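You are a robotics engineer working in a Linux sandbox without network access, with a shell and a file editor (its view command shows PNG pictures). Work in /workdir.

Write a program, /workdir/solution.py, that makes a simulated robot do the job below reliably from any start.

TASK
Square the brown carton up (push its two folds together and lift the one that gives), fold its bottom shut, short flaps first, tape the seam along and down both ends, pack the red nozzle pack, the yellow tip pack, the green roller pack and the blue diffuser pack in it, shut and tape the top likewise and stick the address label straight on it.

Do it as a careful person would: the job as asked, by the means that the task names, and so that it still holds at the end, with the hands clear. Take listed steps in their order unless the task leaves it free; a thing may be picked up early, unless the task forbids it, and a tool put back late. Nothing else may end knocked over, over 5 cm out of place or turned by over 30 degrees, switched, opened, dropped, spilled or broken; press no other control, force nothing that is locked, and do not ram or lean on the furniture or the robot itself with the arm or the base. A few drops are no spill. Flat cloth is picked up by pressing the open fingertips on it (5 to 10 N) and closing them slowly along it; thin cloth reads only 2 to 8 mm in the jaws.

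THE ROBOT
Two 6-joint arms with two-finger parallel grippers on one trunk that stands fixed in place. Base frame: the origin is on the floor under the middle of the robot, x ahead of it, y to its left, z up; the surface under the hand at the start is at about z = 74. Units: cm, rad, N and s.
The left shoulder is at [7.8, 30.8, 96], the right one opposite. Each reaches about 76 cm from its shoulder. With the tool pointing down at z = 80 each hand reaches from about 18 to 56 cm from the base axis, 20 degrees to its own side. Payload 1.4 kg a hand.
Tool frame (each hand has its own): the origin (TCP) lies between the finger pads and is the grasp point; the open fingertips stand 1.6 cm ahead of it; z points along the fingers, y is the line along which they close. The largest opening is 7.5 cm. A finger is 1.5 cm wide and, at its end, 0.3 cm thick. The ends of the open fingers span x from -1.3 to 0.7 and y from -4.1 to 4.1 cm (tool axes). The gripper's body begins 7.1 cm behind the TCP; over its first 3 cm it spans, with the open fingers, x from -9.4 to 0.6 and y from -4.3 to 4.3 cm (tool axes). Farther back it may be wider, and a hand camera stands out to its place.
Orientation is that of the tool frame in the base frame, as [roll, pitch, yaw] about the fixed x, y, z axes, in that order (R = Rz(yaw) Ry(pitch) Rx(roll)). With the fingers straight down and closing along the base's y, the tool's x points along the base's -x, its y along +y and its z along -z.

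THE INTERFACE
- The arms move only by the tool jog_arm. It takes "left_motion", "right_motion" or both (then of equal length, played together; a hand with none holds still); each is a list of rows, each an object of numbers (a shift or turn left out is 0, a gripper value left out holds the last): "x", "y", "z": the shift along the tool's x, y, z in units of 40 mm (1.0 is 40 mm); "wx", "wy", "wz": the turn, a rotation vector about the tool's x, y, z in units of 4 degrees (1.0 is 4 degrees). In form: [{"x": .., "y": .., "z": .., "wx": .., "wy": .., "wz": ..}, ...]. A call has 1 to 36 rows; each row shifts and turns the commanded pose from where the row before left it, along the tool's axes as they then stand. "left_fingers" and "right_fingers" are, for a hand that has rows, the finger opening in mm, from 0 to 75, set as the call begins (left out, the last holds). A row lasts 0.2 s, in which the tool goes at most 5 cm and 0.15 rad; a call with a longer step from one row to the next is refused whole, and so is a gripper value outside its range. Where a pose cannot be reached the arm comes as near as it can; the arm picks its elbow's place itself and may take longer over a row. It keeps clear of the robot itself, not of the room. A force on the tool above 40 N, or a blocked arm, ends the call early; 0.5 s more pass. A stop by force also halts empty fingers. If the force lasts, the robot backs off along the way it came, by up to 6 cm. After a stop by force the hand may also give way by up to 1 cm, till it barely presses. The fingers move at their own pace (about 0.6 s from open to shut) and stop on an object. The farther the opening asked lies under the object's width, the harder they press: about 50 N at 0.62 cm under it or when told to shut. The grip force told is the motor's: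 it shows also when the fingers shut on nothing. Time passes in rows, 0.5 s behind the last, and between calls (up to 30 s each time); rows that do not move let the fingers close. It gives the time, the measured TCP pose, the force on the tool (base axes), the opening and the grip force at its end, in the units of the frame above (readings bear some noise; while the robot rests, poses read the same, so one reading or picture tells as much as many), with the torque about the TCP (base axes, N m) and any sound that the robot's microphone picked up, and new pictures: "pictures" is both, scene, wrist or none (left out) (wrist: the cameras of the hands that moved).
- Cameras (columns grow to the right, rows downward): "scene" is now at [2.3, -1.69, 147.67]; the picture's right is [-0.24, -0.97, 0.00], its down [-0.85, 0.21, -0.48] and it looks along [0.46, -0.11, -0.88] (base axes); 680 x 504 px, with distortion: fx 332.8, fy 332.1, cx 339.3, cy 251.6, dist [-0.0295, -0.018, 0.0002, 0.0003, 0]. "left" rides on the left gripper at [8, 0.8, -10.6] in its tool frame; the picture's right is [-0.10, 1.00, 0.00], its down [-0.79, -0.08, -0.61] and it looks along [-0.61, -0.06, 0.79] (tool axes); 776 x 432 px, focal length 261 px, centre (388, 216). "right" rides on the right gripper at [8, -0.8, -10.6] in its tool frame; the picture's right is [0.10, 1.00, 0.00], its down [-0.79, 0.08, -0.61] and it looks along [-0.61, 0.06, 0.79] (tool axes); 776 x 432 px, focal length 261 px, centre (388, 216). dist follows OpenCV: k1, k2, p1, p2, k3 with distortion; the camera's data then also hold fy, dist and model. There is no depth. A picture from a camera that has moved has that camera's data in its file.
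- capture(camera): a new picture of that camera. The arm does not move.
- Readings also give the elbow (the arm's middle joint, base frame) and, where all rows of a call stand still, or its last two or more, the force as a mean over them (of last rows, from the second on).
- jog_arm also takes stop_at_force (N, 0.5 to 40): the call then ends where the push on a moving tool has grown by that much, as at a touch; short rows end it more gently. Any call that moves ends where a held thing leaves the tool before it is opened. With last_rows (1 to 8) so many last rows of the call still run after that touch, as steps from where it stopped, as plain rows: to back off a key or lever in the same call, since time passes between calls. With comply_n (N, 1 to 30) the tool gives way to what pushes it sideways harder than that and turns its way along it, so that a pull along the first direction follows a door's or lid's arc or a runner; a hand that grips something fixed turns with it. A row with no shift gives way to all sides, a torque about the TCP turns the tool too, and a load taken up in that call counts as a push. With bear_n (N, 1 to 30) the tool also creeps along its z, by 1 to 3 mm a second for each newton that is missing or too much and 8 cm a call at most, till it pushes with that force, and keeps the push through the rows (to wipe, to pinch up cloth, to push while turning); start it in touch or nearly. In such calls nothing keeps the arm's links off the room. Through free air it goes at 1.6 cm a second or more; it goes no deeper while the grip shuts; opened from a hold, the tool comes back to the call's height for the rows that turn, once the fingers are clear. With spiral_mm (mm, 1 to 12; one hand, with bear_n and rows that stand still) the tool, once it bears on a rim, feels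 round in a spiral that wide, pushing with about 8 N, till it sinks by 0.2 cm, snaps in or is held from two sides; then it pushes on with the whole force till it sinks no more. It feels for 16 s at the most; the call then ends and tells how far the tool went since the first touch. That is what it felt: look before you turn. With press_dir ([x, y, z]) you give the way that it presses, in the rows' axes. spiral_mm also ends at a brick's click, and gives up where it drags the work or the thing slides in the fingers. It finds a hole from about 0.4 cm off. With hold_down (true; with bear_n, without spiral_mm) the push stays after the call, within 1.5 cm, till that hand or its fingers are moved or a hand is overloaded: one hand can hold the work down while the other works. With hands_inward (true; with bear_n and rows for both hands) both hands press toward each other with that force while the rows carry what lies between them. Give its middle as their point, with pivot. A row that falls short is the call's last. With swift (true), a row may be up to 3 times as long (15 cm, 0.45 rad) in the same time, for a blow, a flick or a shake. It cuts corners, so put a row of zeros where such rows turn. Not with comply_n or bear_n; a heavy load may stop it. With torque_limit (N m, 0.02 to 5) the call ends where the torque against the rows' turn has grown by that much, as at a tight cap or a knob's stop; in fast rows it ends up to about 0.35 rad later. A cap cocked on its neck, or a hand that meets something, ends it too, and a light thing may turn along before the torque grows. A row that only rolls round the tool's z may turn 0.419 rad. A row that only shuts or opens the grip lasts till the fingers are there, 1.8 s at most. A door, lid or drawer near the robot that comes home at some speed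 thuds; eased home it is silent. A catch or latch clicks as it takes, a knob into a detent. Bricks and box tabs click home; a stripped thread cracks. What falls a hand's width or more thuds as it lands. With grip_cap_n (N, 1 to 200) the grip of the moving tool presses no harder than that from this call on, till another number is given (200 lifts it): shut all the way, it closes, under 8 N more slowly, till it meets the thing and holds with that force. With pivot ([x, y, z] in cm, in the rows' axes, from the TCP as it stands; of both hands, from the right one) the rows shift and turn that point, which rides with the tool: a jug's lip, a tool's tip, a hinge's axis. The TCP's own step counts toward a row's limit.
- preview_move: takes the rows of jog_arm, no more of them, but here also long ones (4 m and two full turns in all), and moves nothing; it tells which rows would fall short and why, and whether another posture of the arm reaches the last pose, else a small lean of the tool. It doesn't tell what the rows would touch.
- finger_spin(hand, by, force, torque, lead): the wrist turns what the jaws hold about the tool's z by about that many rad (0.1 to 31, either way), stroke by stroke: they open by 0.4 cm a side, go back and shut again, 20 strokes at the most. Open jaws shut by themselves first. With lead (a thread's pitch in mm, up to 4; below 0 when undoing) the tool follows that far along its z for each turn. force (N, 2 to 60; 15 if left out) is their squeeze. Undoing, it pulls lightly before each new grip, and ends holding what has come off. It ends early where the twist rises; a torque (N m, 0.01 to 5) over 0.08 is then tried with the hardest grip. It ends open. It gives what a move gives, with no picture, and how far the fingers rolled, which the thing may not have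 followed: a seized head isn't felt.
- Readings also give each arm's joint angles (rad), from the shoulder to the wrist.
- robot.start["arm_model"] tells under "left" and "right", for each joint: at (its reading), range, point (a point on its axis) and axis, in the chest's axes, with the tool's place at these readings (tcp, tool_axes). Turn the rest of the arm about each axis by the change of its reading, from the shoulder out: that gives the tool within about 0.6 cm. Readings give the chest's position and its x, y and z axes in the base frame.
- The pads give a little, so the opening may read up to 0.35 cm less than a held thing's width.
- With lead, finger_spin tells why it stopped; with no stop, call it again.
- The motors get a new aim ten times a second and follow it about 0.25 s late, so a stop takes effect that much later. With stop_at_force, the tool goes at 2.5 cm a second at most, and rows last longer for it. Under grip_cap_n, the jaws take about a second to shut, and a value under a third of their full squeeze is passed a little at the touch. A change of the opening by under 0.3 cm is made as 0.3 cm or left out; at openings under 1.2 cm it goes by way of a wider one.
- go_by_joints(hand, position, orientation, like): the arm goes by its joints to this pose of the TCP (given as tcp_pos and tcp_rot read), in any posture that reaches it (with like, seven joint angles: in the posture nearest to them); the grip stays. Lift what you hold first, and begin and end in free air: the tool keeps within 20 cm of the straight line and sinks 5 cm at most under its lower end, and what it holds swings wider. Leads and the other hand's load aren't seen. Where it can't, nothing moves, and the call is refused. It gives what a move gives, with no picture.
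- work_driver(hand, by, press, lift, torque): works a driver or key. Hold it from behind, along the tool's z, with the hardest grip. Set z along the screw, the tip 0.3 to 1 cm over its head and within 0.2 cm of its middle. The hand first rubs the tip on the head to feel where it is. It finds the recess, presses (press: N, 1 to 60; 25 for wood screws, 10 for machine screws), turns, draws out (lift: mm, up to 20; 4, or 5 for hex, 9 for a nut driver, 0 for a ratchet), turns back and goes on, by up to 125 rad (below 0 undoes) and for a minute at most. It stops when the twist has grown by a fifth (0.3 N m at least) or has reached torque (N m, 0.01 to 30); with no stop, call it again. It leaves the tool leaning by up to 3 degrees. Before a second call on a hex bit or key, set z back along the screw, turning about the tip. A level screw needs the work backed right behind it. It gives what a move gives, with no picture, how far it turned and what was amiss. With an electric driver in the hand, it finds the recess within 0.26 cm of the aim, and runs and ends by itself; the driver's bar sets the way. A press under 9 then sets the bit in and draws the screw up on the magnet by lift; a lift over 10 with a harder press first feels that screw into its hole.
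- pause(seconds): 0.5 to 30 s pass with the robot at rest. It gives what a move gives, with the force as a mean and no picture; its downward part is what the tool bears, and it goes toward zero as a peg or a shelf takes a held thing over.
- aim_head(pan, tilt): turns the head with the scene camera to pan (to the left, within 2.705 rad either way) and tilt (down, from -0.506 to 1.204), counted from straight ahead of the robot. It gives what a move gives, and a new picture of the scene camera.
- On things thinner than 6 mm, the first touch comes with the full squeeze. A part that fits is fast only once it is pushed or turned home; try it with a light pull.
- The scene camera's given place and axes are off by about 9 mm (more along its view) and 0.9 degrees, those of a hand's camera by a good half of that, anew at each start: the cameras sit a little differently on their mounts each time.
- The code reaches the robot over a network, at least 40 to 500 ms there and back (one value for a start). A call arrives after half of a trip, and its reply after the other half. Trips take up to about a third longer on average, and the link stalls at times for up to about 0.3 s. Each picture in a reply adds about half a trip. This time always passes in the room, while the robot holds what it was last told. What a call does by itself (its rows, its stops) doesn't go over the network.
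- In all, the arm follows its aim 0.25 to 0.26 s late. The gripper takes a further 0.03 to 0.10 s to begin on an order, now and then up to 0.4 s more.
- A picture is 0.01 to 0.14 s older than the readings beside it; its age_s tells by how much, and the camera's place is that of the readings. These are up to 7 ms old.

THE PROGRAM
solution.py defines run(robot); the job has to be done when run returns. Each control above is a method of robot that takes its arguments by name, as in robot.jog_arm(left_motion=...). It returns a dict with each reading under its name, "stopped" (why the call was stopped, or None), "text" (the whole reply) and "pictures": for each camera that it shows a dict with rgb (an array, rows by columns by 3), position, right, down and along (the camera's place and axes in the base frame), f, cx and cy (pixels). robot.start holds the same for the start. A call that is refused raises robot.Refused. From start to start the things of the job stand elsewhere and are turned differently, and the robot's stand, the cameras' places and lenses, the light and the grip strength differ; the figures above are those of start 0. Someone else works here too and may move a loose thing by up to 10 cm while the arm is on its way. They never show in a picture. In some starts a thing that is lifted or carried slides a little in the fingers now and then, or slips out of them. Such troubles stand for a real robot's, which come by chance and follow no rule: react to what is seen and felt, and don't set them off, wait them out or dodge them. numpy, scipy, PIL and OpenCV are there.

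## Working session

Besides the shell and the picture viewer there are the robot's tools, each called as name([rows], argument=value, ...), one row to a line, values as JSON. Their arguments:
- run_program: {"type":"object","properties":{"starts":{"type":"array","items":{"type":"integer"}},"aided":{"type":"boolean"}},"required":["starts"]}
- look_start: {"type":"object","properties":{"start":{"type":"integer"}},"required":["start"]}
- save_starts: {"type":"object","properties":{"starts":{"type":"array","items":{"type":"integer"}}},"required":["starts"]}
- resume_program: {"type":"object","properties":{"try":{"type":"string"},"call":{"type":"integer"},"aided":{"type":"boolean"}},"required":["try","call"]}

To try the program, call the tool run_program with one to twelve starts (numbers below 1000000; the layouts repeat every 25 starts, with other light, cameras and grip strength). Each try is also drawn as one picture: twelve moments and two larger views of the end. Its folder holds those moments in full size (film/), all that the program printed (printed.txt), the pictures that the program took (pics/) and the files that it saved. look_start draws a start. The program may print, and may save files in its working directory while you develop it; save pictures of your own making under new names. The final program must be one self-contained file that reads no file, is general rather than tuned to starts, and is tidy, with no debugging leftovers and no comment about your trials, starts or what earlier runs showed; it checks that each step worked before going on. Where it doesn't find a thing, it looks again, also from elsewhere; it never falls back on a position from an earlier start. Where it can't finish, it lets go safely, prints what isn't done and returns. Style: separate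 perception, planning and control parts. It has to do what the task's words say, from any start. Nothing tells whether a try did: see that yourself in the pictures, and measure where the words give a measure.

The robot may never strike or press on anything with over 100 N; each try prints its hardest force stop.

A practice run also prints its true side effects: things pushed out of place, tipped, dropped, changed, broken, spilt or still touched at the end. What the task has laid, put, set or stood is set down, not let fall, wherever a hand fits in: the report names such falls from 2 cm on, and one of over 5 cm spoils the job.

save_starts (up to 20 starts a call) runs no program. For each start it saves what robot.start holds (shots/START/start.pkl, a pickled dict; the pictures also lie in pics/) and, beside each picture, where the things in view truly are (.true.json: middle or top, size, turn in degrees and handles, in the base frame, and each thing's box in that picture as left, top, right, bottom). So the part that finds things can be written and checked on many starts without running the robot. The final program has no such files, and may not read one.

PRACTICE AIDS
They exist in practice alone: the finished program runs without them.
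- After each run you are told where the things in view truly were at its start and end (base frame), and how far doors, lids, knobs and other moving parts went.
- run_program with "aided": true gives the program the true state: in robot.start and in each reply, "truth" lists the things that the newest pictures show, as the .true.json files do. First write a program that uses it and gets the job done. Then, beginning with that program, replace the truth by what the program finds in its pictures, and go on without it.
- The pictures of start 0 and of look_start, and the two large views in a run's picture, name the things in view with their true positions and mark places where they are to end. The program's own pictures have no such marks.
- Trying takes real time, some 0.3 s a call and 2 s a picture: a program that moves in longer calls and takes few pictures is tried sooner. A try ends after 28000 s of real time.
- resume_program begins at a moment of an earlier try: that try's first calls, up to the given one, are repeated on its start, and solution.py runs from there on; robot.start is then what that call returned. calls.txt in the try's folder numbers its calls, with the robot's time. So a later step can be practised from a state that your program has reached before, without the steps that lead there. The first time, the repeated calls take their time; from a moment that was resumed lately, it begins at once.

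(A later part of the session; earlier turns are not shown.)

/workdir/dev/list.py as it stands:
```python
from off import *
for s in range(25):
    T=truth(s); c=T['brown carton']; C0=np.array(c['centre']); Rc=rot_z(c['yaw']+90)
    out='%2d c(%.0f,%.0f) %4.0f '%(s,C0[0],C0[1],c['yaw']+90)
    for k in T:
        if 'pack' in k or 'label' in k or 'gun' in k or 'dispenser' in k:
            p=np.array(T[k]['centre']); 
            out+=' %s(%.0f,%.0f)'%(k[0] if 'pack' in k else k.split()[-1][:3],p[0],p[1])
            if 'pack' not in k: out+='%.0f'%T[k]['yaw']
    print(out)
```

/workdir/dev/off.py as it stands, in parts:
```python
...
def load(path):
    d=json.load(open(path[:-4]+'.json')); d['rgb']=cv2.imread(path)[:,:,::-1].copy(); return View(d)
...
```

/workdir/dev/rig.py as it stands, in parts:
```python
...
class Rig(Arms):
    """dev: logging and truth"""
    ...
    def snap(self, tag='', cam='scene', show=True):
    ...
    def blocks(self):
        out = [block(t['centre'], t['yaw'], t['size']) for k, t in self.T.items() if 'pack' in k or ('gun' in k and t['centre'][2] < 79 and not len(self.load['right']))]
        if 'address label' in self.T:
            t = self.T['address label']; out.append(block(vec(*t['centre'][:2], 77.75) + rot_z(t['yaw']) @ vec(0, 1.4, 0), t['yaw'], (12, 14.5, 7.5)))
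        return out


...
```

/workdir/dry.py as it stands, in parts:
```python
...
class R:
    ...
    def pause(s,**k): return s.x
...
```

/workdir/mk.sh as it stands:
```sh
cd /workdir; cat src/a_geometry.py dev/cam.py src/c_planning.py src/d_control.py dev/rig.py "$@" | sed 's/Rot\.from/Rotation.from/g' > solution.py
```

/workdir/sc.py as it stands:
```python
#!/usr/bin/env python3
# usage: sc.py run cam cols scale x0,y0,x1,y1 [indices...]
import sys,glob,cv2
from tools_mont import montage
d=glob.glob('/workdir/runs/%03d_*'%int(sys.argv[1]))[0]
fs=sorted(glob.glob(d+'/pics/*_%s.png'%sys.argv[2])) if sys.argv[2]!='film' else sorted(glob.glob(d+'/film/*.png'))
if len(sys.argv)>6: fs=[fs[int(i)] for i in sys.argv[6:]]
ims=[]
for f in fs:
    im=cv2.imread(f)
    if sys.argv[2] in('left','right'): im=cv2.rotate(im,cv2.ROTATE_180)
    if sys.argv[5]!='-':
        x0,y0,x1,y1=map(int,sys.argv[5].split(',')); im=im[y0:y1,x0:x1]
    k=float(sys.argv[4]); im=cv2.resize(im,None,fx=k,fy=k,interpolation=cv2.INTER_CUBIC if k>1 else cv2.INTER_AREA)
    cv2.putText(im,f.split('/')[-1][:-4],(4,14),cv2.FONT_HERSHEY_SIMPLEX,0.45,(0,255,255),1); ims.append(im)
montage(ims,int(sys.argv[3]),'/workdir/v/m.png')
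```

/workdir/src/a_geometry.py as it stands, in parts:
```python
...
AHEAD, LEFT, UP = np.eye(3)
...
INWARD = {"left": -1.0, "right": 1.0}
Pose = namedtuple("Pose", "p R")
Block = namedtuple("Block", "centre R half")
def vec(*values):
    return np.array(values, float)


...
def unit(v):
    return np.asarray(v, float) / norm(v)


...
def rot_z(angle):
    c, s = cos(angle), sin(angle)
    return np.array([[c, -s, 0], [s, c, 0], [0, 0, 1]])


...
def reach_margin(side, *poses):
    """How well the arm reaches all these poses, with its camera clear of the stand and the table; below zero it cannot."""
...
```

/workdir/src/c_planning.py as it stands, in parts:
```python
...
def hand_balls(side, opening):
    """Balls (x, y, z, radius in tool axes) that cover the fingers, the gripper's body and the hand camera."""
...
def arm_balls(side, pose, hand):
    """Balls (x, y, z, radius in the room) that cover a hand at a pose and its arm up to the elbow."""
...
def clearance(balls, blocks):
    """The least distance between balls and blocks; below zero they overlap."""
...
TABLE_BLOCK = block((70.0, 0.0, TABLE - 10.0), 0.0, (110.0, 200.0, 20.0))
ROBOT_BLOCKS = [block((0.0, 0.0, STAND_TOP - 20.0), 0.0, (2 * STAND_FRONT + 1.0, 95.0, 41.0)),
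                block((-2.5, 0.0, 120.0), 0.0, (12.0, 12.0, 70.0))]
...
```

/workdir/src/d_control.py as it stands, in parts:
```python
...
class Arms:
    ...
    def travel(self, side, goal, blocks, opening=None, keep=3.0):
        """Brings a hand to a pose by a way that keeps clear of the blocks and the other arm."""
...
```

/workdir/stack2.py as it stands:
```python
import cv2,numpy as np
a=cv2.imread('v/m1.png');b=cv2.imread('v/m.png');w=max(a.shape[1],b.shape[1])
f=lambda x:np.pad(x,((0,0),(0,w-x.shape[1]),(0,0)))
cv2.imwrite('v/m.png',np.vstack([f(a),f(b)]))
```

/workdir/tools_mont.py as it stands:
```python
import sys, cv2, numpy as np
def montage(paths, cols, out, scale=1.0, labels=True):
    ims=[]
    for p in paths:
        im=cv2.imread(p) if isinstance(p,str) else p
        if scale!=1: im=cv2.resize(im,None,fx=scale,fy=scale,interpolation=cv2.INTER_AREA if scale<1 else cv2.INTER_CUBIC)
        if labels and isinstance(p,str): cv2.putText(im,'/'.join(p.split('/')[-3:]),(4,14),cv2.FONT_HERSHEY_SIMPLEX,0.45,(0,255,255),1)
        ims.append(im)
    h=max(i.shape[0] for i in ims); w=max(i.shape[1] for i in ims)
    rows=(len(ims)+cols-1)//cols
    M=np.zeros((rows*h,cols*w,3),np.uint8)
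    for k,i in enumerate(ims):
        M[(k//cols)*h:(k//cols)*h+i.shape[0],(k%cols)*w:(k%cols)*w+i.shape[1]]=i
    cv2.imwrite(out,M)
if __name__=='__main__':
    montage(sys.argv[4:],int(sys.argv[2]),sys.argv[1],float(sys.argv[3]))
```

View /workdir/v/m.png

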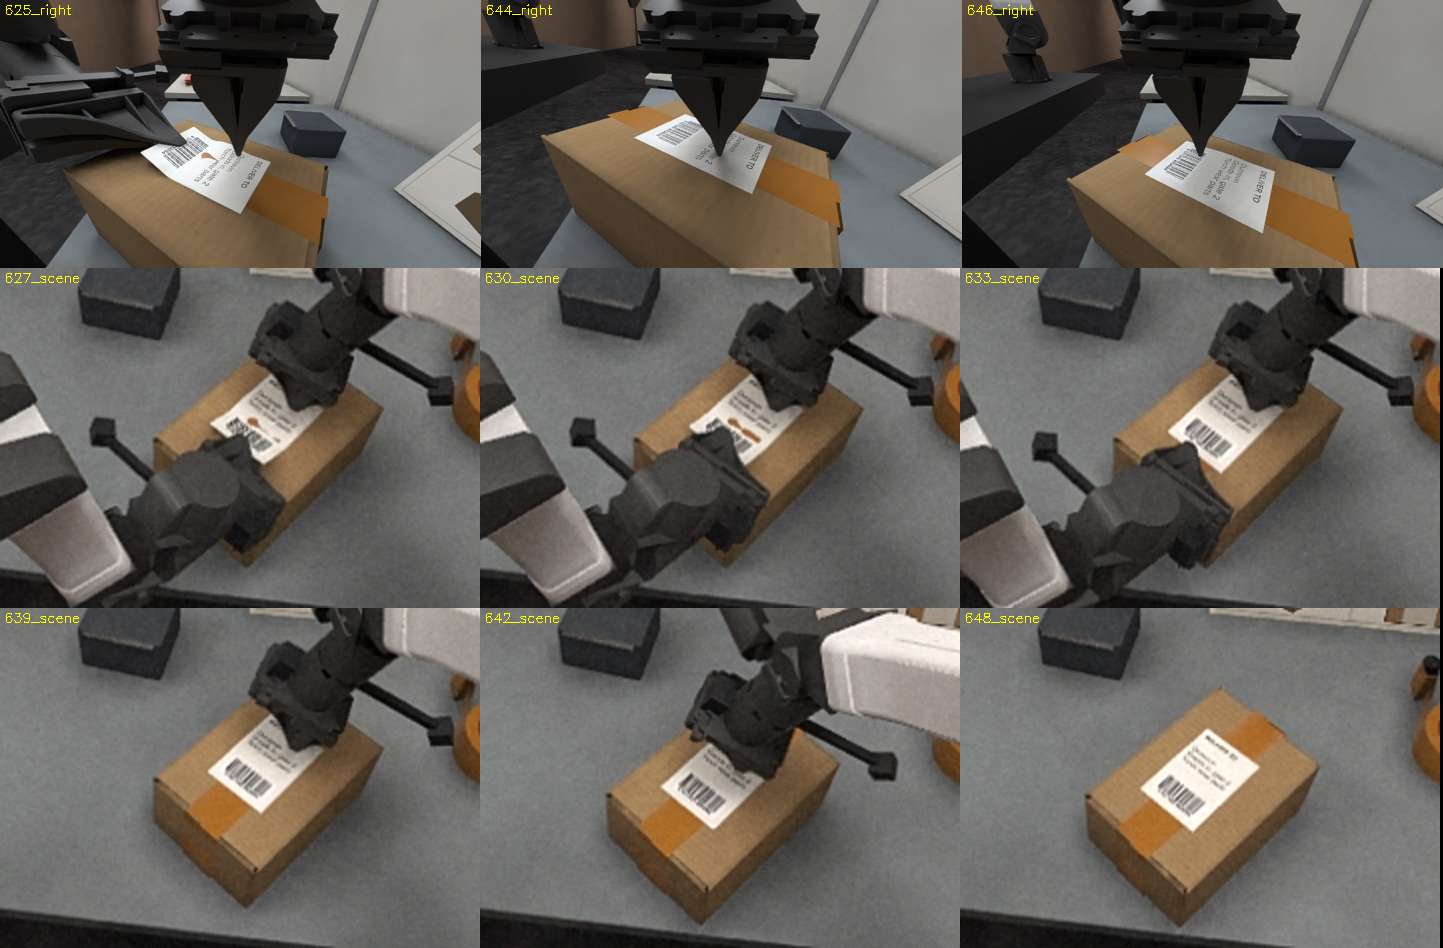

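```bash
cd /workdir && grep -n -E 'true \[' runs/069_start5/printed.txt | cut -c1-210; echo; grep -E 'true \[' runs/065_start5/printed.txt | cut -c1-200 | head -30
```

```text
57:157 ready true [  0.8 -17.    5.8] off [ 0.6 -1.3 -0.4] lam -6 roll -2 yaw 1 box [45.  -6.8] -38.0 90 bB=90 bT=91 fB=90 fT=90 F [ 0.5 -0.3 -1.3]  
58:161 -14.0 3.9 (0, 0) true [  0.2 -14.1   4.2] off [ 0.6 -1.2 -0.4] lam -7 roll -2 yaw 1 box [45.  -6.8] -38.0 90 bB=90 bT=91 fB=90 fT=90 F [ 1.5 -0.1 -0.7]  
59:163 -12.6 3.9 (5, 0) true [ -0.5 -12.6   4.5] off [ 0.5 -1.8 -0.4] lam -7 roll -2 yaw 1 box [45.  -6.8] -38.0 90 bB=90 bT=91 fB=90 fT=90 F [ 1.4  4.6 -1.2]  rip
60:165 -12.6 9.9 (4, 0) true [ -0.5 -12.6   9.6] off [ 0.4 -1.8 -0.6] lam -6 roll -2 yaw 0 box [45.  -6.8] -38.0 90 bB=90 bT=91 fB=90 fT=90 F [-0.2  3.8  0.4]  snap, rip, rip
61:167 -12.6 10.4 (3.5, 0) true [  0.3 -11.1  11.6] off [ 0.6 -1.4 -0.3] lam -7 roll -3 yaw 1 box [45.  -6.8] -38.0 90 bB=90 bT=91 fB=90 fT=90 F [ 0.1  2.8 -1.6]  rip
62:169 -10.0 11.6 (0, -5) true [-0.6 -8.5 11.6] off [ 0.5 -1.2 -0.3] lam -8 roll -1 yaw 1 box [45.  -6.8] -38.0 90 bB=90 bT=91 fB=90 fT=90 F [ 0.5 -0.6 -5.4]  rip
63:171 -7.0 11.6 (0, -6) true [-0.1 -7.9 11.7] off [ 0.5 -1.5 -0.1] lam -0 roll -1 yaw 0 box [45.  -6.8] -38.0 90 bB=90 bT=91 fB=90 fT=90 F [ 0.5  0.3 -5.7]  
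64:173 -4.0 11.6 (0, -6) true [-0.2 -4.5 11.6] off [ 0.4 -1.5 -0. ] lam 5 roll -1 yaw 0 box [45.  -6.8] -38.0 90 bB=90 bT=91 fB=90 fT=90 F [ 0.4  0.1 -5.8]  rip
65:177 0.0 11.6 (0, -6) true [-0.9  0.5 11.6] off [ 0.6 -1.5  0.3] lam 19 roll -0 yaw 1 box [45.  -6.8] -38.0 90 bB=90 bT=91 fB=90 fT=90 F [ 0.7 -0.4 -5.9]  rip, rip, rip
66:179 4.0 11.6 (0, -6) true [-0.8  4.  11.6] off [ 0.5 -1.4  0.9] lam 39 roll 1 yaw 1 box [45.  -6.8] -38.0 90 bB=90 bT=91 fB=90 fT=90 F [ 0.2 -0.5 -5.1]  rip, rip
67:181 7.5 11.6 (0, -6) true [ 0.3  7.6 11.6] off [ 0.6 -1.2  1.3] lam 57 roll 0 yaw 1 box [45.  -6.8] -38.0 90 bB=90 bT=91 fB=90 fT=90 F [ 1.4 -1.3 -5.9]  rip, rip
69:186 11.0 11.6 (0, -6) true [ 0.3 10.6 11.6] off [ 0.7 -1.2  1.4] lam 57 roll -0 yaw 1 box [45.  -6.8] -38.0 90 bB=90 bT=90 fB=90 fT=90 F [ 1.1 -1.  -6.3]  rip
70:188 12.0 11.6 (0, -5) true [ 0.4 13.1  9.7] off [ 0.8 -0.9  1. ] lam 54 roll 0 yaw 2 box [45.  -6.8] -38.0 90 bB=90 bT=90 fB=90 fT=90 F [ 1.3 -1.9 -3.5]  
71:190 12.6 9.7 (-5, 0) true [-0.9  9.6 11.8] off [ 0.  -1.4  1.3] lam 61 roll -0 yaw -2 box [45.  -6.8] -38.0 90 bB=90 bT=90 fB=90 fT=90 F [ 0.3 -3.7 -2.1]  rip
72:192 12.6 6.4 (-5, 0) true [-0.8  7.5 11.6] off [ 0.6 -0.8  1.6] lam 68 roll -0 yaw -4 box [45.  -6.8] -38.0 90 bB=90 bT=90 fB=90 fT=90 F [ 0.2 -1.5 -6.5]  rip
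73:194 12.6 3.4 (-5, 0) true [-0.4  6.2 11.6] off [ 0.5 -0.8  2.2] lam 73 roll -2 yaw -3 box [45.  -6.8] -38.0 90 bB=90 bT=90 fB=90 fT=90 F [  0.1  -1.6 -11. ]  rip
74:196 12.6 3.4 (-4, 0) true [ 1.3  4.7 11.7] off [ 0.1 -1.4  2.1] lam 61 roll -6 yaw -4 box [45.  -6.8] -38.0 90 bB=90 bT=90 fB=90 fT=90 F [  0.1   1.4 -11.1]  rip
75:198 12.6 3.4 (-4, 0) true [ 2.7  4.7 11.8] off [-0.2 -1.7  1.8] lam 51 roll -9 yaw -5 box [45.  -6.8] -38.0 90 bB=90 bT=91 fB=90 fT=90 F [  2.2   0.4 -11.3]  
76:200 12.6 3.4 (-4, 0) true [ 5.1  5.5 11.8] off [-0.3 -1.7  1.3] lam 41 roll -12 yaw -5 box [45.2 -6.9] -38.0 90 bB=90 bT=90 fB=90 fT=90 F [ 0.7  1.2 -9. ]  
77:202 12.6 3.4 (-4, 0) true [ 6.7  6.5 12.1] off [-0.3 -1.7  1. ] lam 33 roll -14 yaw -4 box [45.  -6.8] -38.0 90 bB=90 bT=90 fB=90 fT=90 F [  4.1  -0.9 -10.8]  
78:204 15.5 4.4 (0, 0) true [ 2.3 15.7  4.7] off [-0.2 -1.7  0.2] lam 21 roll -2 yaw 0 box [45.2 -6.9] -38.0 90 bB=90 bT=90 fB=90 fT=90 F [ 2.3 -1.2 -3.7]  snap

8 11.0 19.1 52 (0, -6) true [-0.6 10.3 18.9] off [ 0.5 -1.4  1. ] lam 57 roll 0 yaw -0 box [45.7 -8.4] -36.0 90 bB=90 fB=90 F [-1.5  1.8 -4.3]  
10 12.0 19.1 52 (0, -5) true [-0.4 10.9 19. ] off [ 0.5 -1.5  1.1] lam 58 roll 0 yaw -1 box [45.7 -8.4] -36.0 90 bB=90 fB=90 F [-1.   1.5 -3.6]  
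12 12.5 19.1 52 (0, -5) true [ 0.1 12.7 18.3] off [ 0.8 -1.   0.7] lam 56 roll -0 yaw 1 box [45.7 -8.4] -36.0 90 bB=90 fB=90 F [-0.4  0.4 -3.6]  
14 13.0 19.1 52 (0, -5) true [-0.6 13.2 16.8] off [ 0.9 -1.3  0.9] lam 54 roll 2 yaw 1 box [45.7 -8.4] -36.0 90 bB=90 fB=90 F [-1.1  0.7  0. ]  
16 12.6 16.8 52 (-5, 0) true [ 0.2 12.2 17.4] off [ 0.7 -0.7  0.8] lam 57 roll -1 yaw 1 box [46.3 -9. ] -34.0 90 bB=90 fB=90 F [-1.6 -3.1  0.8]  
18 12.6 13.9 52 (-5, 0) true [ 0.9 12.3 14.8] off [ 0.8 -0.7  0.9] lam 56 roll -2 yaw 2 box [46.3 -9. ] -34.0 90 bB=90 fB=90 F [-1.5 -3.8  0.4]  
20 12.6 11.4 52 (-5, 0) true [ 0.6 12.3 12.3] off [ 0.8 -0.8  0.9] lam 56 roll -2 yaw 2 box [46.3 -9. ] -34.0 90 bB=90 fB=90 F [-2.3 -3.2  0.9]  
22 12.6 11.4 45 (-4, 0) true [ 0.4 12.3 11.7] off [ 0.8 -0.8  0.6] lam 49 roll -2 yaw 2 box [46.3 -9. ] -34.0 90 bB=90 fB=90 F [-2.  -2.7  0.9]  
24 12.6 11.4 38 (-4, 0) true [ 0.4 12.3 11.7] off [ 0.6 -1.   0.5] lam 42 roll -2 yaw 1 box [46.3 -9. ] -34.0 90 bB=90 fB=90 F [-3.3 -2.2  2.3]  
26 12.6 11.4 31 (-4, 0) true [ 0.8 12.6 11.9] off [ 0.7 -0.9  0.1] lam 35 roll -3 yaw 2 box [46.4 -8.8] -34.0 90 bB=90 fB=90 F [-2.1 -3.1  1.2]  
28 12.6 11.4 24 (-4, 0) true [ 1.5 12.8 12.9] off [ 0.7 -1.   0.1] lam 28 roll -4 yaw 1 box [46.5 -8.8] -34.0 90 bB=90 fB=90 F [-1.1 -4.1 -0.6]  
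30 12.6 11.4 17 (-4, 0) true [ 2.5 13.1 13.6] off [ 0.8 -0.8 -0.1] lam 20 roll -6 yaw 2 box [46.5 -8.8] -34.0 90 bB=90 fB=90 F [-1.6 -4.6 -0.9]  
32 15.0 11.4 17 (0, 0) true [ 0.6 14.1 12.2] off [ 0.5 -1.5 -0.2] lam 21 roll -3 yaw 0 box [46.4 -8.9] -34.0 90 bB=90 fB=90 F [-1.4 -0.2  0.5]  
34 19.0 11.4 17 (0, 0) true [ 0.6 18.9 11.8] off [ 0.4 -1.5 -0.4] lam 21 roll -2 yaw 0 box [46.4 -8.9] -34.0 90 bB=90 fB=90 F [-1.4 -0.1  0.9]  
36 22.0 15.9 17 (0, 0) true [ 0.7 21.4 15.5] off [ 0.4 -1.4 -0.4] lam 21 roll -2 yaw -0 box [46.4 -8.9] -34.0 90 bB=90 fB=90 F [ 0.1 -0.1 -5. ]  
```

```bash
cd /workdir && for r in 05{3,4,5,6,7,8,9} 06{0,1,2,3,4,5,6}; do python3 - $r <<'E'
import pickle,sys,glob
f=glob.glob('runs/%s_*/log.pkl'%sys.argv[1])
if f:
    L=pickle.load(open(f[0],'rb'))
    print(sys.argv[1],[(n,x.get('heard')) for n,_,x in L if x.get('heard')])
E
done; python3 - <<'E'
import pickle
L=pickle.load(open('/workdir/runs/069_start5/log.pkl','rb'))
for n,_,x in L:
    if n in (162,164): print(x['text'][-900:]); print()
E
head -3 runs/069_start5/calls.txt; sed -n '455,466p' runs/069_start5/calls.txt
```

```text
053 [(9, 'rip'), (13, 'rip'), (18, 'rip'), (20, 'rip, rip')]
054 [(33, 'rip'), (35, 'rip'), (41, 'rip'), (43, 'rip'), (45, 'rip'), (47, 'rip'), (54, 'rip, rip'), (56, 'rip, rip'), (58, 'rip, rip')]
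055 []
056 [(33, 'snap')]
057 [(14, 'rip')]
058 []
059 [(43, 'rip'), (45, 'rip'), (47, 'rip'), (49, 'rip'), (51, 'rip'), (53, 'rip, rip'), (57, 'rip, rip'), (59, 'rip, rip'), (61, 'rip, rip')]
060 [(42, 'rip'), (44, 'rip, rip'), (48, 'rip'), (50, 'rip'), (52, 'rip'), (56, 'rip, rip'), (58, 'rip, rip'), (60, 'rip, rip')]
061 []
062 []
063 []
064 [(38, 'rip'), (40, 'rip'), (44, 'rip'), (46, 'rip'), (48, 'rip, rip'), (52, 'rip, rip'), (54, 'rip, rip'), (56, 'rip, rip'), (60, 'rip'), (67, 'rip'), (95, 'snap')]
065 [(7, 'rip'), (15, 'rip'), (17, 'rip'), (19, 'rip'), (25, 'snap')]
066 []
time_s: 839.7
left_tcp_pos: [40.89, -2.94, 85.35]
left_tcp_rot: [3.102, 0.653, 2.468]
left_contact_force: [-3.0, 2.2, 23.3]
left_wrist_torque: [0.05, -0.18, 0.02]
left_finger_gap: 4.07
left_grasp_force: 3.3
left_joint angles: [0.787, 0.508, 0.0, 1.798, 0.192, 1.679, 0.089]
left_elbow: [16.51, 19.5, 119.12]
right_tcp_pos: [58.91, -17.7, 97.87]
right_tcp_rot: [2.405, 1.286, -2.936]
right_contact_force: [5.2, -3.2, -4.1]
right_wrist_torque: [-0.5, -0.64, 0.01]
right_finger_gap: 2.18
right_grasp_force: 57.4
right_joint angles: [-0.017, 0.52, 0.0, 1.731, -0.314, 0.621, -0.108]
right_elbow: [21.11, -30.3, 118.89]
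right joints allow a turn about the tool's z of: [2.094, -2.094]
chest position: [-0.02, -0.02, 96.01]
chest axes: [[1.0, 0.0, 0.0003], [0.0, 1.0, 0.0], [-0.0003, 0.0, 1.0]]
head pan, tilt: [0.127, 0.995]
heard: rip

time_s: 842.7
left_tcp_pos: [40.9, -2.94, 85.35]
left_tcp_rot: [3.102, 0.653, 2.468]
left_contact_force: [-1.5, 1.2, 23.1]
left_wrist_torque: [0.07, -0.23, 0.07]
left_finger_gap: 4.07
left_grasp_force: 3.6
left_joint angles: [0.787, 0.508, 0.0, 1.798, 0.192, 1.679, 0.089]
left_elbow: [16.51, 19.5, 119.12]
right_tcp_pos: [58.68, -17.51, 103.25]
right_tcp_rot: [2.452, 1.295, -2.906]
right_contact_force: [3.5, -2.4, -6.9]
right_wrist_torque: [-0.54, -0.59, 0.03]
right_finger_gap: 2.18
right_grasp_force: 57.4
right_joint angles: [-0.009, 0.429, 0.0, 1.641, -0.145, 0.649, -0.108]
right_elbow: [19.0, -30.09, 119.99]
right joints allow a turn about the tool's z of: [2.094, -2.094]
chest position: [-0.02, -0.02, 96.01]
chest axes: [[1.0, 0.0, 0.0002], [0.0, 1.0, 0.0], [-0.0002, 0.0, 1.0]]
head pan, tilt: [0.127, 0.995]
heard: snap, rip, rip

1 2.6 s jog_arm
2 3.6 s jog_arm
3 4.4 s jog_arm
455 835.3 s jog_arm
456 835.4 s capture
457 836.9 s jog_arm
458 836.9 s capture
459 839.7 s jog_arm
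460 839.8 s capture
461 842.7 s jog_arm
462 842.7 s capture
463 843.8 s jog_arm
464 843.9 s capture
465 845.2 s jog_arm
466 845.3 s capture
```

```bash
cd /workdir && ls runs/069_start5/pics | grep png | tail -36 | tr '\n' ' '; ls runs/071_start5/film runs/069_start5/film
```

```text
472_scene.png 474_scene.png 476_scene.png 478_scene.png 480_scene.png 483_scene.png 491_scene.png 495_scene.png 497_scene.png 499_scene.png 501_scene.png 508_scene.png 511_scene.png 513_scene.png 515_scene.png 517_scene.png 519_scene.png 521_scene.png 523_scene.png 525_scene.png 527_scene.png 531_scene.png 533_scene.png 535_scene.png 540_scene.png 542_scene.png 544_scene.png 546_scene.png 548_scene.png 550_scene.png 552_scene.png 554_scene.png 556_scene.png 558_scene.png 567_scene.png 569_scene.png runs/069_start5/film:
00_530s.png
01_602s.png
02_719s.png
03_728s.png
04_750s.png
05_800s.png
06_843s.png
07_867s.png
08_883s.png
09_889s.png
10_897s.png
11_926s.png

runs/071_start5/film:
00_921s.png
01_948s.png
02_950s.png
03_952s.png
04_956s.png
05_964s.png
06_968s.png
07_970s.png
08_977s.png
09_979s.png
10_985s.png
11_985s.png
```

```bash
cd /workdir && tail -3 runs/071_start5/calls.txt; cat > dev/e30.py <<'E'
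BOX = Pose(vec(42.4, -4.0, 74), rot_z(51))
def look_pose(side, eye, target, up):
    m = INWARD[side]
    along = unit(vec(-0.61, 0.06 * m, 0.79)); right = unit(vec(0.1 * m, 1, 0)); C = np.column_stack([right, np.cross(along, right), along])
    z = unit(target - eye); y = unit(up - z * (up @ z)); Rc = np.column_stack([np.cross(y, z), y, z])
    R = Rc @ np.linalg.inv(C); R = Rotation.from_matrix(R).as_matrix()
    return Pose(eye - R @ vec(8, -0.8 * m, -10.6), R)
def run(robot):
    r = Rig(robot)
    r.pause(0.5); r.snap(show=False)
    box = BOX; solid = [Block(box.p + UP * 5.2, box.R, vec(7.85, 11.35, 5.2))] + r.blocks(); W = lambda x, y, z: box.p + box.R @ vec(x, y, z)
    for side, m in (('right', -1), ('left', 1)):
        best = []
        for dx in (-14, -8, 0):
            for dy in (10, 14, 18):
                for z in (12, 16, 20):
                    for up in (UP, -UP):
                        p = look_pose(side, W(dx, m * (11.35 + dy), z), W(0, m * 11.35, 6), up)
                        room = clearance(arm_balls(side, p, hand_balls(side, 7.5)), solid + [TABLE_BLOCK] + ROBOT_BLOCKS)
                        if reach_margin(side, p) > 0.03 and room > 2: best.append((dy / math.hypot(dy, dx, z - 6), dx, dy, z, p))
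        b = max(best, key=lambda b: b[0]); print(b[:4])
        r.travel(side, b[-1], solid, 7.5); r.snap(cam=side, show=False)
E
./mk.sh /tmp/lib.py dev/e30.py; ./dry.py 5 71 2>&1 | tail -5
```

```text
577 985.2 s jog_arm
578 985.3 s capture
579 985.4 s capture
(0.7633700367119739, -14, 18, 12)
(0.8741572761215377, 0, 18, 16)
```

resume_program(try="071_start5", call=577, aided=true)

```text
start 5: the program ran to its end; ended at 996 s after 6 calls; force stops 0; side effects: none; picture: runs/072_start5/film.png
truly, at the start (base frame, cm): brown carton middle [43.0, -13.4, 74.2], turned -96.0 degrees; red nozzle pack middle [39.0, 21.1, 75.5], turned -96.0 degrees; brown carton inside top [38.5, -13.0, 81.8], turned -96.0 degrees; yellow tip pack middle [34.0, 10.4, 75.4], turned -117.0 degrees; green roller pack middle [51.1, 8.7, 75.6], turned 92.0 degrees; blue diffuser pack middle [47.7, 25.8, 75.5], turned -115.0 degrees; address label middle [67.2, 13.6, 81.5], turned -99.0 degrees; brown carton left bottom flap middle [34.9, -9.1, 74.8], turned to 0.0 degrees (shut 90.0, open 0.0); brown carton front bottom flap middle [34.1, -12.5, 74.2], turned to 0.0 degrees (shut 90.0, open 0.0); brown carton left wall middle [43.3, -9.9, 74.8], turned to 2.0 degrees (shut 90.0, open 0.0); brown carton back bottom flap middle [32.7, -27.5, 75.1], turned to 0.0 degrees (shut 90.0, open 0.0); brown carton back wall middle [41.5, -28.3, 75.1], turned to 178.0 degrees (shut 90.0, open 0.0); brown carton left top flap middle [51.8, -10.7, 74.8], turned to 0.0 degrees (shut 90.0, open 0.0); brown carton front top flap middle [51.8, -14.3, 74.2], turned to 0.0 degrees (shut 90.0, open 0.0); brown carton back top flap middle [50.4, -29.2, 75.1], turned to 0.0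 degrees (shut 90.0, open 0.0); red tape gun middle [56.8, -42.5, 76.9], turned 15.0 degrees
truly, at the end (base frame, cm): brown carton middle [47.4, 1.9, 79.2], turned -39.0 degrees; address label middle [42.5, -3.4, 84.6], turned -127.0 degrees; brown carton left wall middle [33.7, 3.1, 79.2], turned to 91.4 degrees (shut 90.0, open 0.0); brown carton right wall middle [51.1, -11.0, 79.2], turned to 91.4 degrees (shut 90.0, open 0.0); brown carton left top flap middle [36.6, 0.7, 83.3], turned to 98.7 degrees (shut 90.0, open 0.0); brown carton right top flap middle [48.2, -8.5, 83.6], turned to 94.0 degrees (shut 90.0, open 0.0); brown carton back top flap middle [39.8, -6.8, 84.3], turned to 90.4 degrees (shut 90.0, open 0.0); brown carton front top flap middle [45.0, -1.0, 84.3], turned to 90.5 degrees (shut 90.0, open 0.0); red tape gun middle [54.5, -40.4, 76.9], turned 44.0 degrees; brown carton back wall middle [37.4, -9.8, 79.2], turned to 88.6 degrees (shut 90.0, open 0.0); brown carton front bottom flap middle [45.0, -1.0, 74.2], turned to 90.0 degrees (shut 90.0, open 0.0); carton leaflet middle [88.4, -24.9, 87.3], turned -90.0 degrees; label feeder middle [69.8, 13.2, 77.7], turned -99.0 degrees
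truly, parts that move: brown carton left bottom flap turns from 90 (shut) to 0 (open) degrees: 0 at the start, 0 to 0 on the way, 0 at the end; brown carton front bottom flap turns from 90 (shut) to 0 (open) degrees: 0 at the start, 0 to 90 on the way, 90 at the end; brown carton left wall turns from 90 (shut) to 0 (open) degrees: 2 at the start, 2 to 91.4 on the way, 91.4 at the end; brown carton back bottom flap turns from 90 (shut) to 0 (open) degrees: 0 at the start, 0 to 90 on the way, 90 at the end; brown carton back wall turns from 90 (shut) to 0 (open) degrees: 178 at the start, 88.6 to 178 on the way, 88.6 at the end; brown carton left top flap turns from 90 (shut) to 0 (open) degrees: 0 at the start, 0 to 98.9 on the way, 98.7 at the end; brown carton front top flap turns from 90 (shut) to 0 (open) degrees: 0 at the start, 0 to 90.5 on the way, 90.5 at the end; brown carton back top flap turns from 90 (shut) to 0 (open) degrees: 0 at the start, 0 to 90.5 on the way, 90.4 at the end
(0.7633700367119739, -14, 18, 12)
(0.8741572761215377, 0, 18, 16)
```

```bash
cd /workdir && ./sc.py 72 right 1 1 - && cp v/m.png v/m1.png && ./sc.py 72 left 1 1 - && python3 stack2.py
```

```text
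(no output)
```

View /workdir/v/m.png

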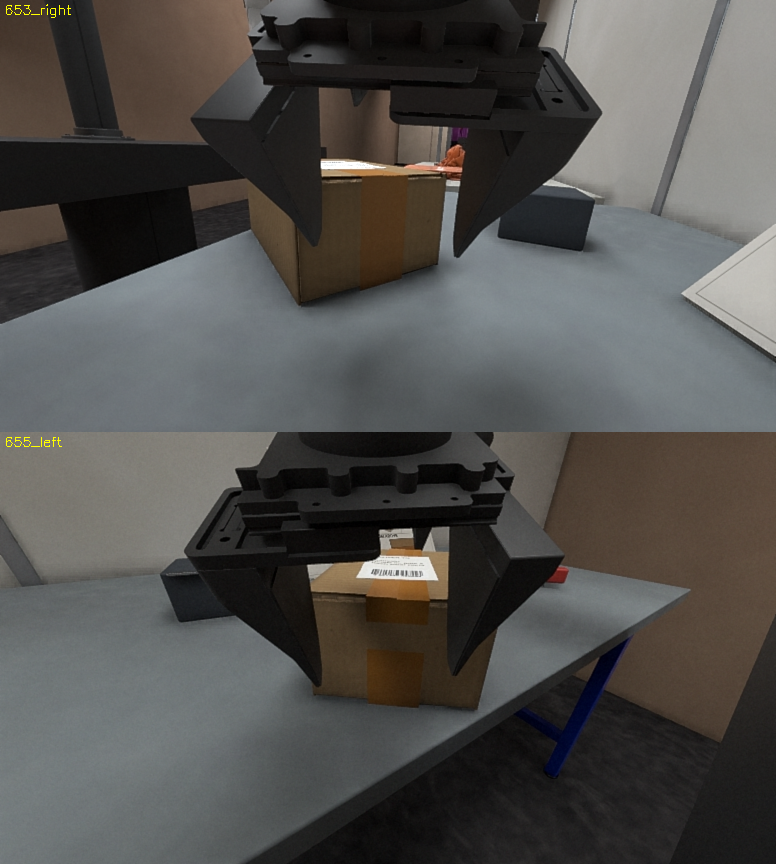

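```bash
cd /workdir && ./sc.py 72 right 1 5 290,150,460,310 && cp v/m.png v/m1.png && ./sc.py 69 scene 4 2.2 360,160,520,300 -26 -25 -24 -23 -22 -21 -20 -19 && python3 stack2.py
```

```text
(no output)
```

View /workdir/v/m.png

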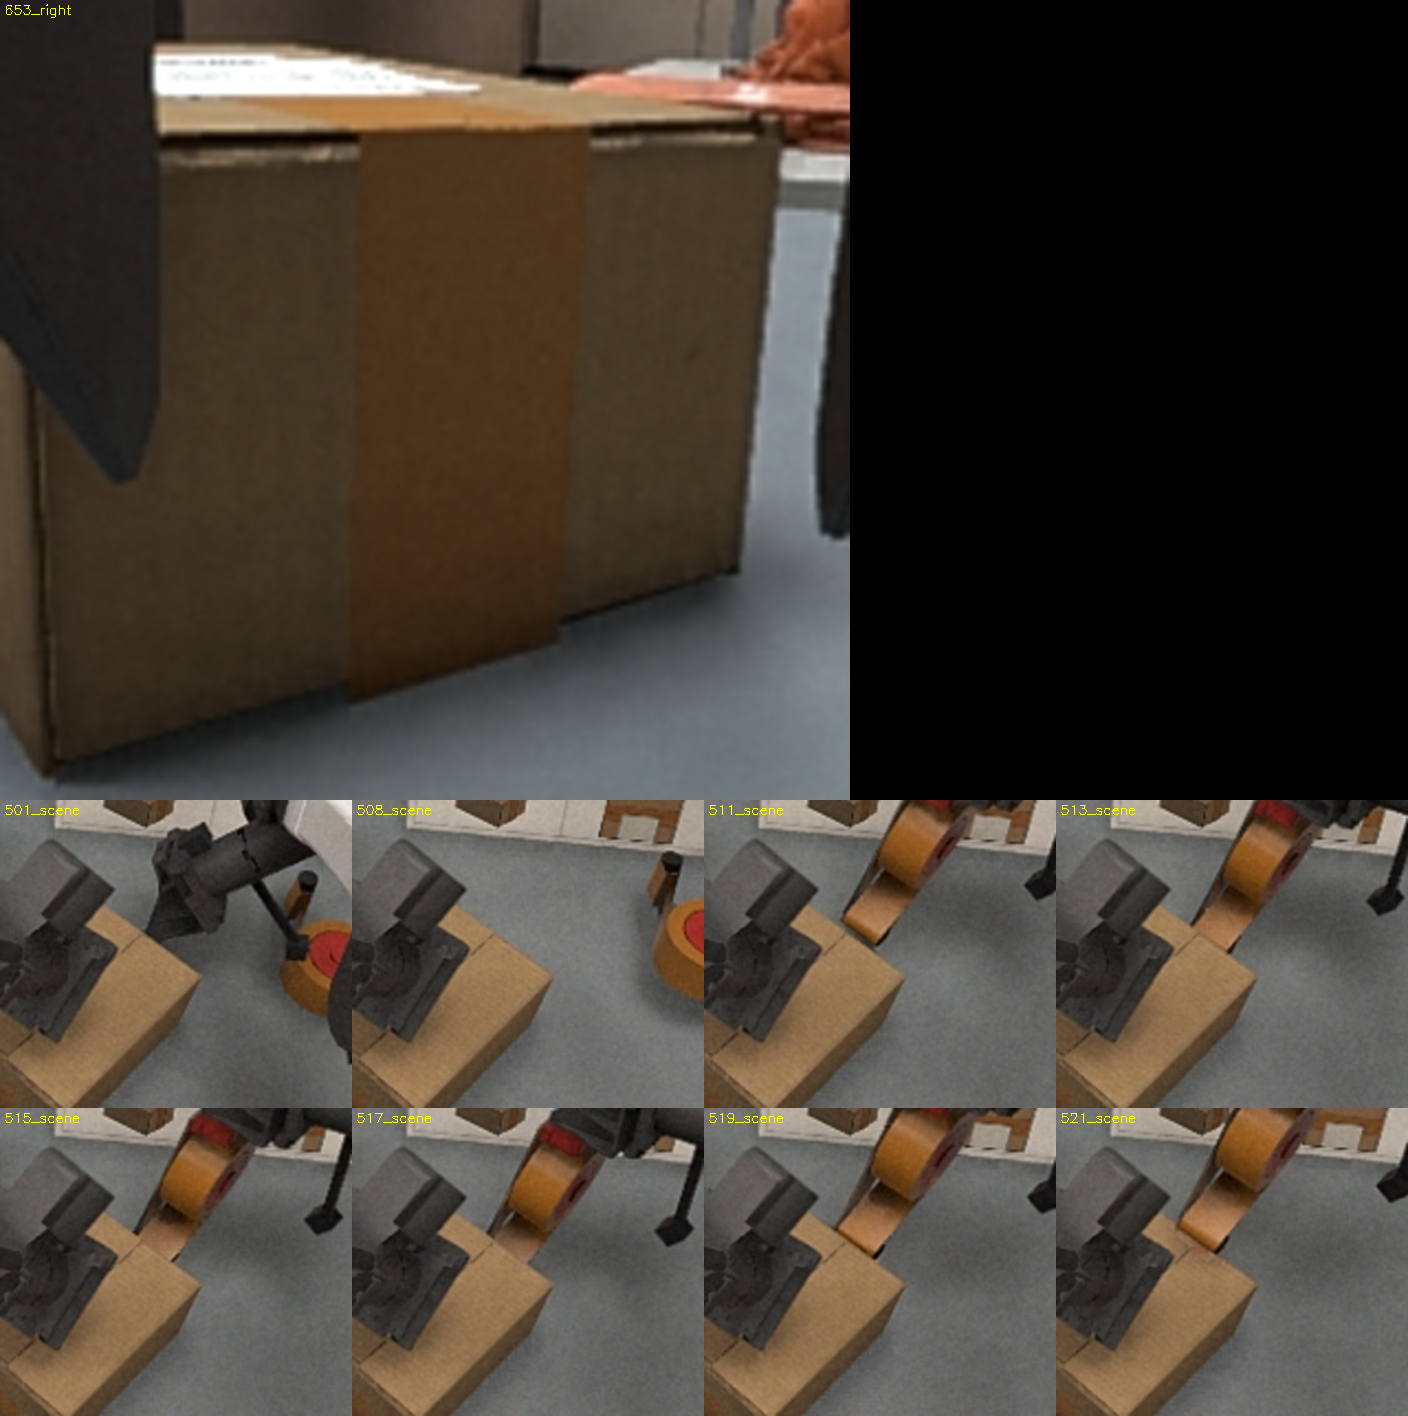

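```bash
cd /workdir && python3 dev/list.py; cat dev/top.py; cat start0/pics/000_scene.json; python3 - <<'E'
import pickle,numpy as np
for s in range(0,25,3):
    st=pickle.load(open(f'/workdir/shots/{s}/start.pkl','rb'))
    p=st['pictures']['scene']
    print(s,st['head pan, tilt'],np.round(p['position'],2),st['left_tcp_pos'],st['right_tcp_pos'],st['chest position'],p['rgb'].shape,p['f'],list(st['pictures']))
print(st.keys(),p.keys())
E
```

```text
 0 c(44,-23)   18  r(43,-4) y(39,8) g(62,5) b(54,15) lab(74,-7)-87
 1 c(52,-12)    0  r(39,6) y(55,20) g(54,3) b(39,28) lab(69,13)-90 fee(72,13)-90
 2 c(46,-16)   21  r(37,8) y(47,4) g(46,16) b(57,10) lab(68,3)-77
 3 c(39,-20)   10  r(55,-4) y(34,-1) g(42,-2) b(46,17) lab(67,5)-67
 4 c(41,-7)   -3  r(61,-1) y(42,14) g(31,12) b(47,25) lab(59,13)-90 fee(62,13)-90
 5 c(43,-13)   -6  r(39,21) y(34,10) g(51,9) b(48,26) lab(67,14)-99 gun(57,-42)15
 6 c(44,-28)   15  r(40,-6) y(49,20) g(52,-3) b(58,7) lab(70,1)-124
 7 c(47,-26)   79  r(39,-2) y(37,19) g(52,21) b(46,9) lab(62,2)-108
 8 c(54,-21)  -14  r(50,2) y(42,15) g(67,19) b(41,5) lab(70,-2)-72
 9 c(49,-24)    2  r(43,-3) y(59,-2) g(70,-3) b(43,23) lab(58,15)-103
10 c(49,-13)    7  r(39,16) y(34,29) g(53,6) b(39,7) lab(53,20)-79
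11 c(47,-24)   91  r(30,-8) y(51,9) g(33,4) b(41,6) lab(60,-2)-111
12 c(51,-15)   33  r(41,10) y(44,27) g(54,25) b(54,10) lab(74,4)-77
13 c(43,-13)   26  r(50,7) y(37,24) g(49,28) b(56,19) lab(68,6)-106
14 c(49,-19)   11  r(37,16) y(48,12) g(67,-15) b(35,-2) lab(66,7)-77
15 c(38,-25)   42  r(36,-4) y(31,18) g(40,6) b(44,15) lab(60,-5)-54 fee(62,-3)-54
16 c(49,-18)   21  r(50,4) y(44,15) g(68,2) b(56,16) lab(67,21)-104 fee(70,20)-104
17 c(52,-18)    0  r(43,24) y(62,0) g(54,17) b(69,-9) lab(69,8)-90
18 c(46,-6)    5  r(41,12) y(50,12) g(60,5) b(50,24) lab(72,15)-66 fee(74,16)-66
19 c(44,-10)    2  r(45,7) y(48,27) g(45,18) b(67,-4) lab(64,25)-81
20 c(52,-18)    0  r(40,14) y(58,22) g(47,4) b(50,23) lab(69,8)-90
21 c(46,-22)    0  r(39,-2) y(63,-8) g(42,19) b(53,15) lab(64,3)-90
22 c(33,-8)   12  r(31,12) y(42,14) g(49,24) b(35,36) lab(66,15)-113 fee(68,14)-113
23 c(46,-28)    0  r(35,6) y(50,11) g(43,-11) b(62,-17) lab(64,-2)-90
24 c(41,-13)   25  r(44,15) y(34,21) g(43,5) b(46,24) lab(66,9)-51 fee(68,11)-51
from off import *
ims=[]
def top(v,k=3):
    xs=np.arange(105,5,-1/k); ys=np.arange(55,-75,-1/k)
    Y,X=np.meshgrid(ys,xs); p=v.project(np.stack([X,Y,0*X+74],-1)).astype(np.float32)
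    im=cv2.remap(v.rgb[:,:,::-1].copy(),p[...,0],p[...,1],cv2.INTER_LINEAR)
    for x in range(10,105,10):
        for y in range(-70,55,10): cv2.circle(im,(int((55-y)*k),int((105-x)*k)),2 if (y==0 or x==50) else 1,(255,255,0),-1)
    return im
if __name__=='__main__':
  for s in range(25):
    im=top(load(f'/workdir/shots/{s}/pics/000_scene.png')); cv2.putText(im,str(s),(4,18),0,0.6,(0,255,255),2); ims.append(im)
  montage(ims,5,'/workdir/v/m.png')
{"position": [2.3, -1.69, 147.67], "right": [-0.2378, -0.9713, 0.0], "down": [-0.8531, 0.2089, -0.4782], "along": [0.4644, -0.1137, -0.8783], "f": 332.8, "cx": 339.3, "cy": 251.6, "fy": 332.1, "dist": [-0.0295, -0.018, 0.0002, 0.0003, 0], "model": "radial", "age_s": 0.051}0 [-0.241, 1.072] [  2.3   -1.69 147.67] [29.01, 41.65, 95.38] [32.09, -23.01, 100.09] [0.01, 0.01, 96.02] (504, 680, 3) 332.8 ['scene', 'right', 'left']
3 [-0.15, 1.009] [  2.91  -1.13 148.14] [28.76, 41.9, 95.3] [34.52, -19.26, 95.53] [0.01, -0.02, 96.01] (504, 680, 3) 329.1 ['scene', 'right', 'left']
6 [-0.396, 0.894] [  3.14  -3.24 149.06] [29.19, 41.92, 95.3] [33.55, -20.73, 95.53] [-0.0, 0.02, 96.0] (504, 680, 3) 330.7 ['scene', 'right', 'left']
9 [0.098, 0.935] [  3.48   0.8  148.71] [28.64, 42.48, 95.85] [34.54, -18.99, 95.5] [-0.02, -0.03, 95.99] (504, 680, 3) 362.3 ['scene', 'right', 'left']
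12 [-0.007, 0.897] [ 3.7600e+00 -6.0000e-02  1.4902e+02] [25.94, 47.09, 95.48] [31.51, -11.1, 95.59] [-0.01, -0.01, 95.99] (504, 680, 3) 357.6 ['scene', 'right', 'left']
15 [-0.171, 1.031] [  2.72  -1.27 147.97] [32.22, 7.92, 95.53] [33.38, -21.11, 99.49] [-0.0, 0.0, 95.98] (504, 680, 3) 361.8 ['scene', 'right', 'left']
18 [0.099, 0.942] [  3.42   0.79 148.65] [34.61, 19.14, 95.52] [31.31, -11.41, 95.56] [0.0, 0.01, 95.99] (504, 680, 3) 348.2 ['scene', 'right', 'left']
21 [0.04, 0.869] [  3.95   0.34 149.26] [28.73, 42.42, 97.94] [34.18, -25.91, 100.13] [0.0, 0.01, 96.02] (504, 680, 3) 386.2 ['scene', 'right', 'left']
24 [0.037, 0.995] [  3.09   0.28 148.23] [33.88, 20.21, 95.84] [31.72, -10.48, 95.52] [-0.02, 0.0, 96.0] (504, 680, 3) 351.4 ['scene', 'right', 'left']
dict_keys(['stopped', 'text', 'time_s', 'left_tcp_pos', 'left_tcp_rot', 'left_contact_force', 'left_wrist_torque', 'left_finger_gap', 'left_grasp_force', 'left_joint angles', 'left_elbow', 'right_tcp_pos', 'right_tcp_rot', 'right_contact_force', 'right_wrist_torque', 'right_finger_gap', 'right_grasp_force', 'right_joint angles', 'right_elbow', 'chest position', 'chest axes', 'head pan, tilt', 'pictures', 'arm_model']) dict_keys(['position', 'right', 'down', 'along', 'f', 'cx', 'cy', 'fy', 'dist', 'model', 'age_s', 'rgb'])
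```

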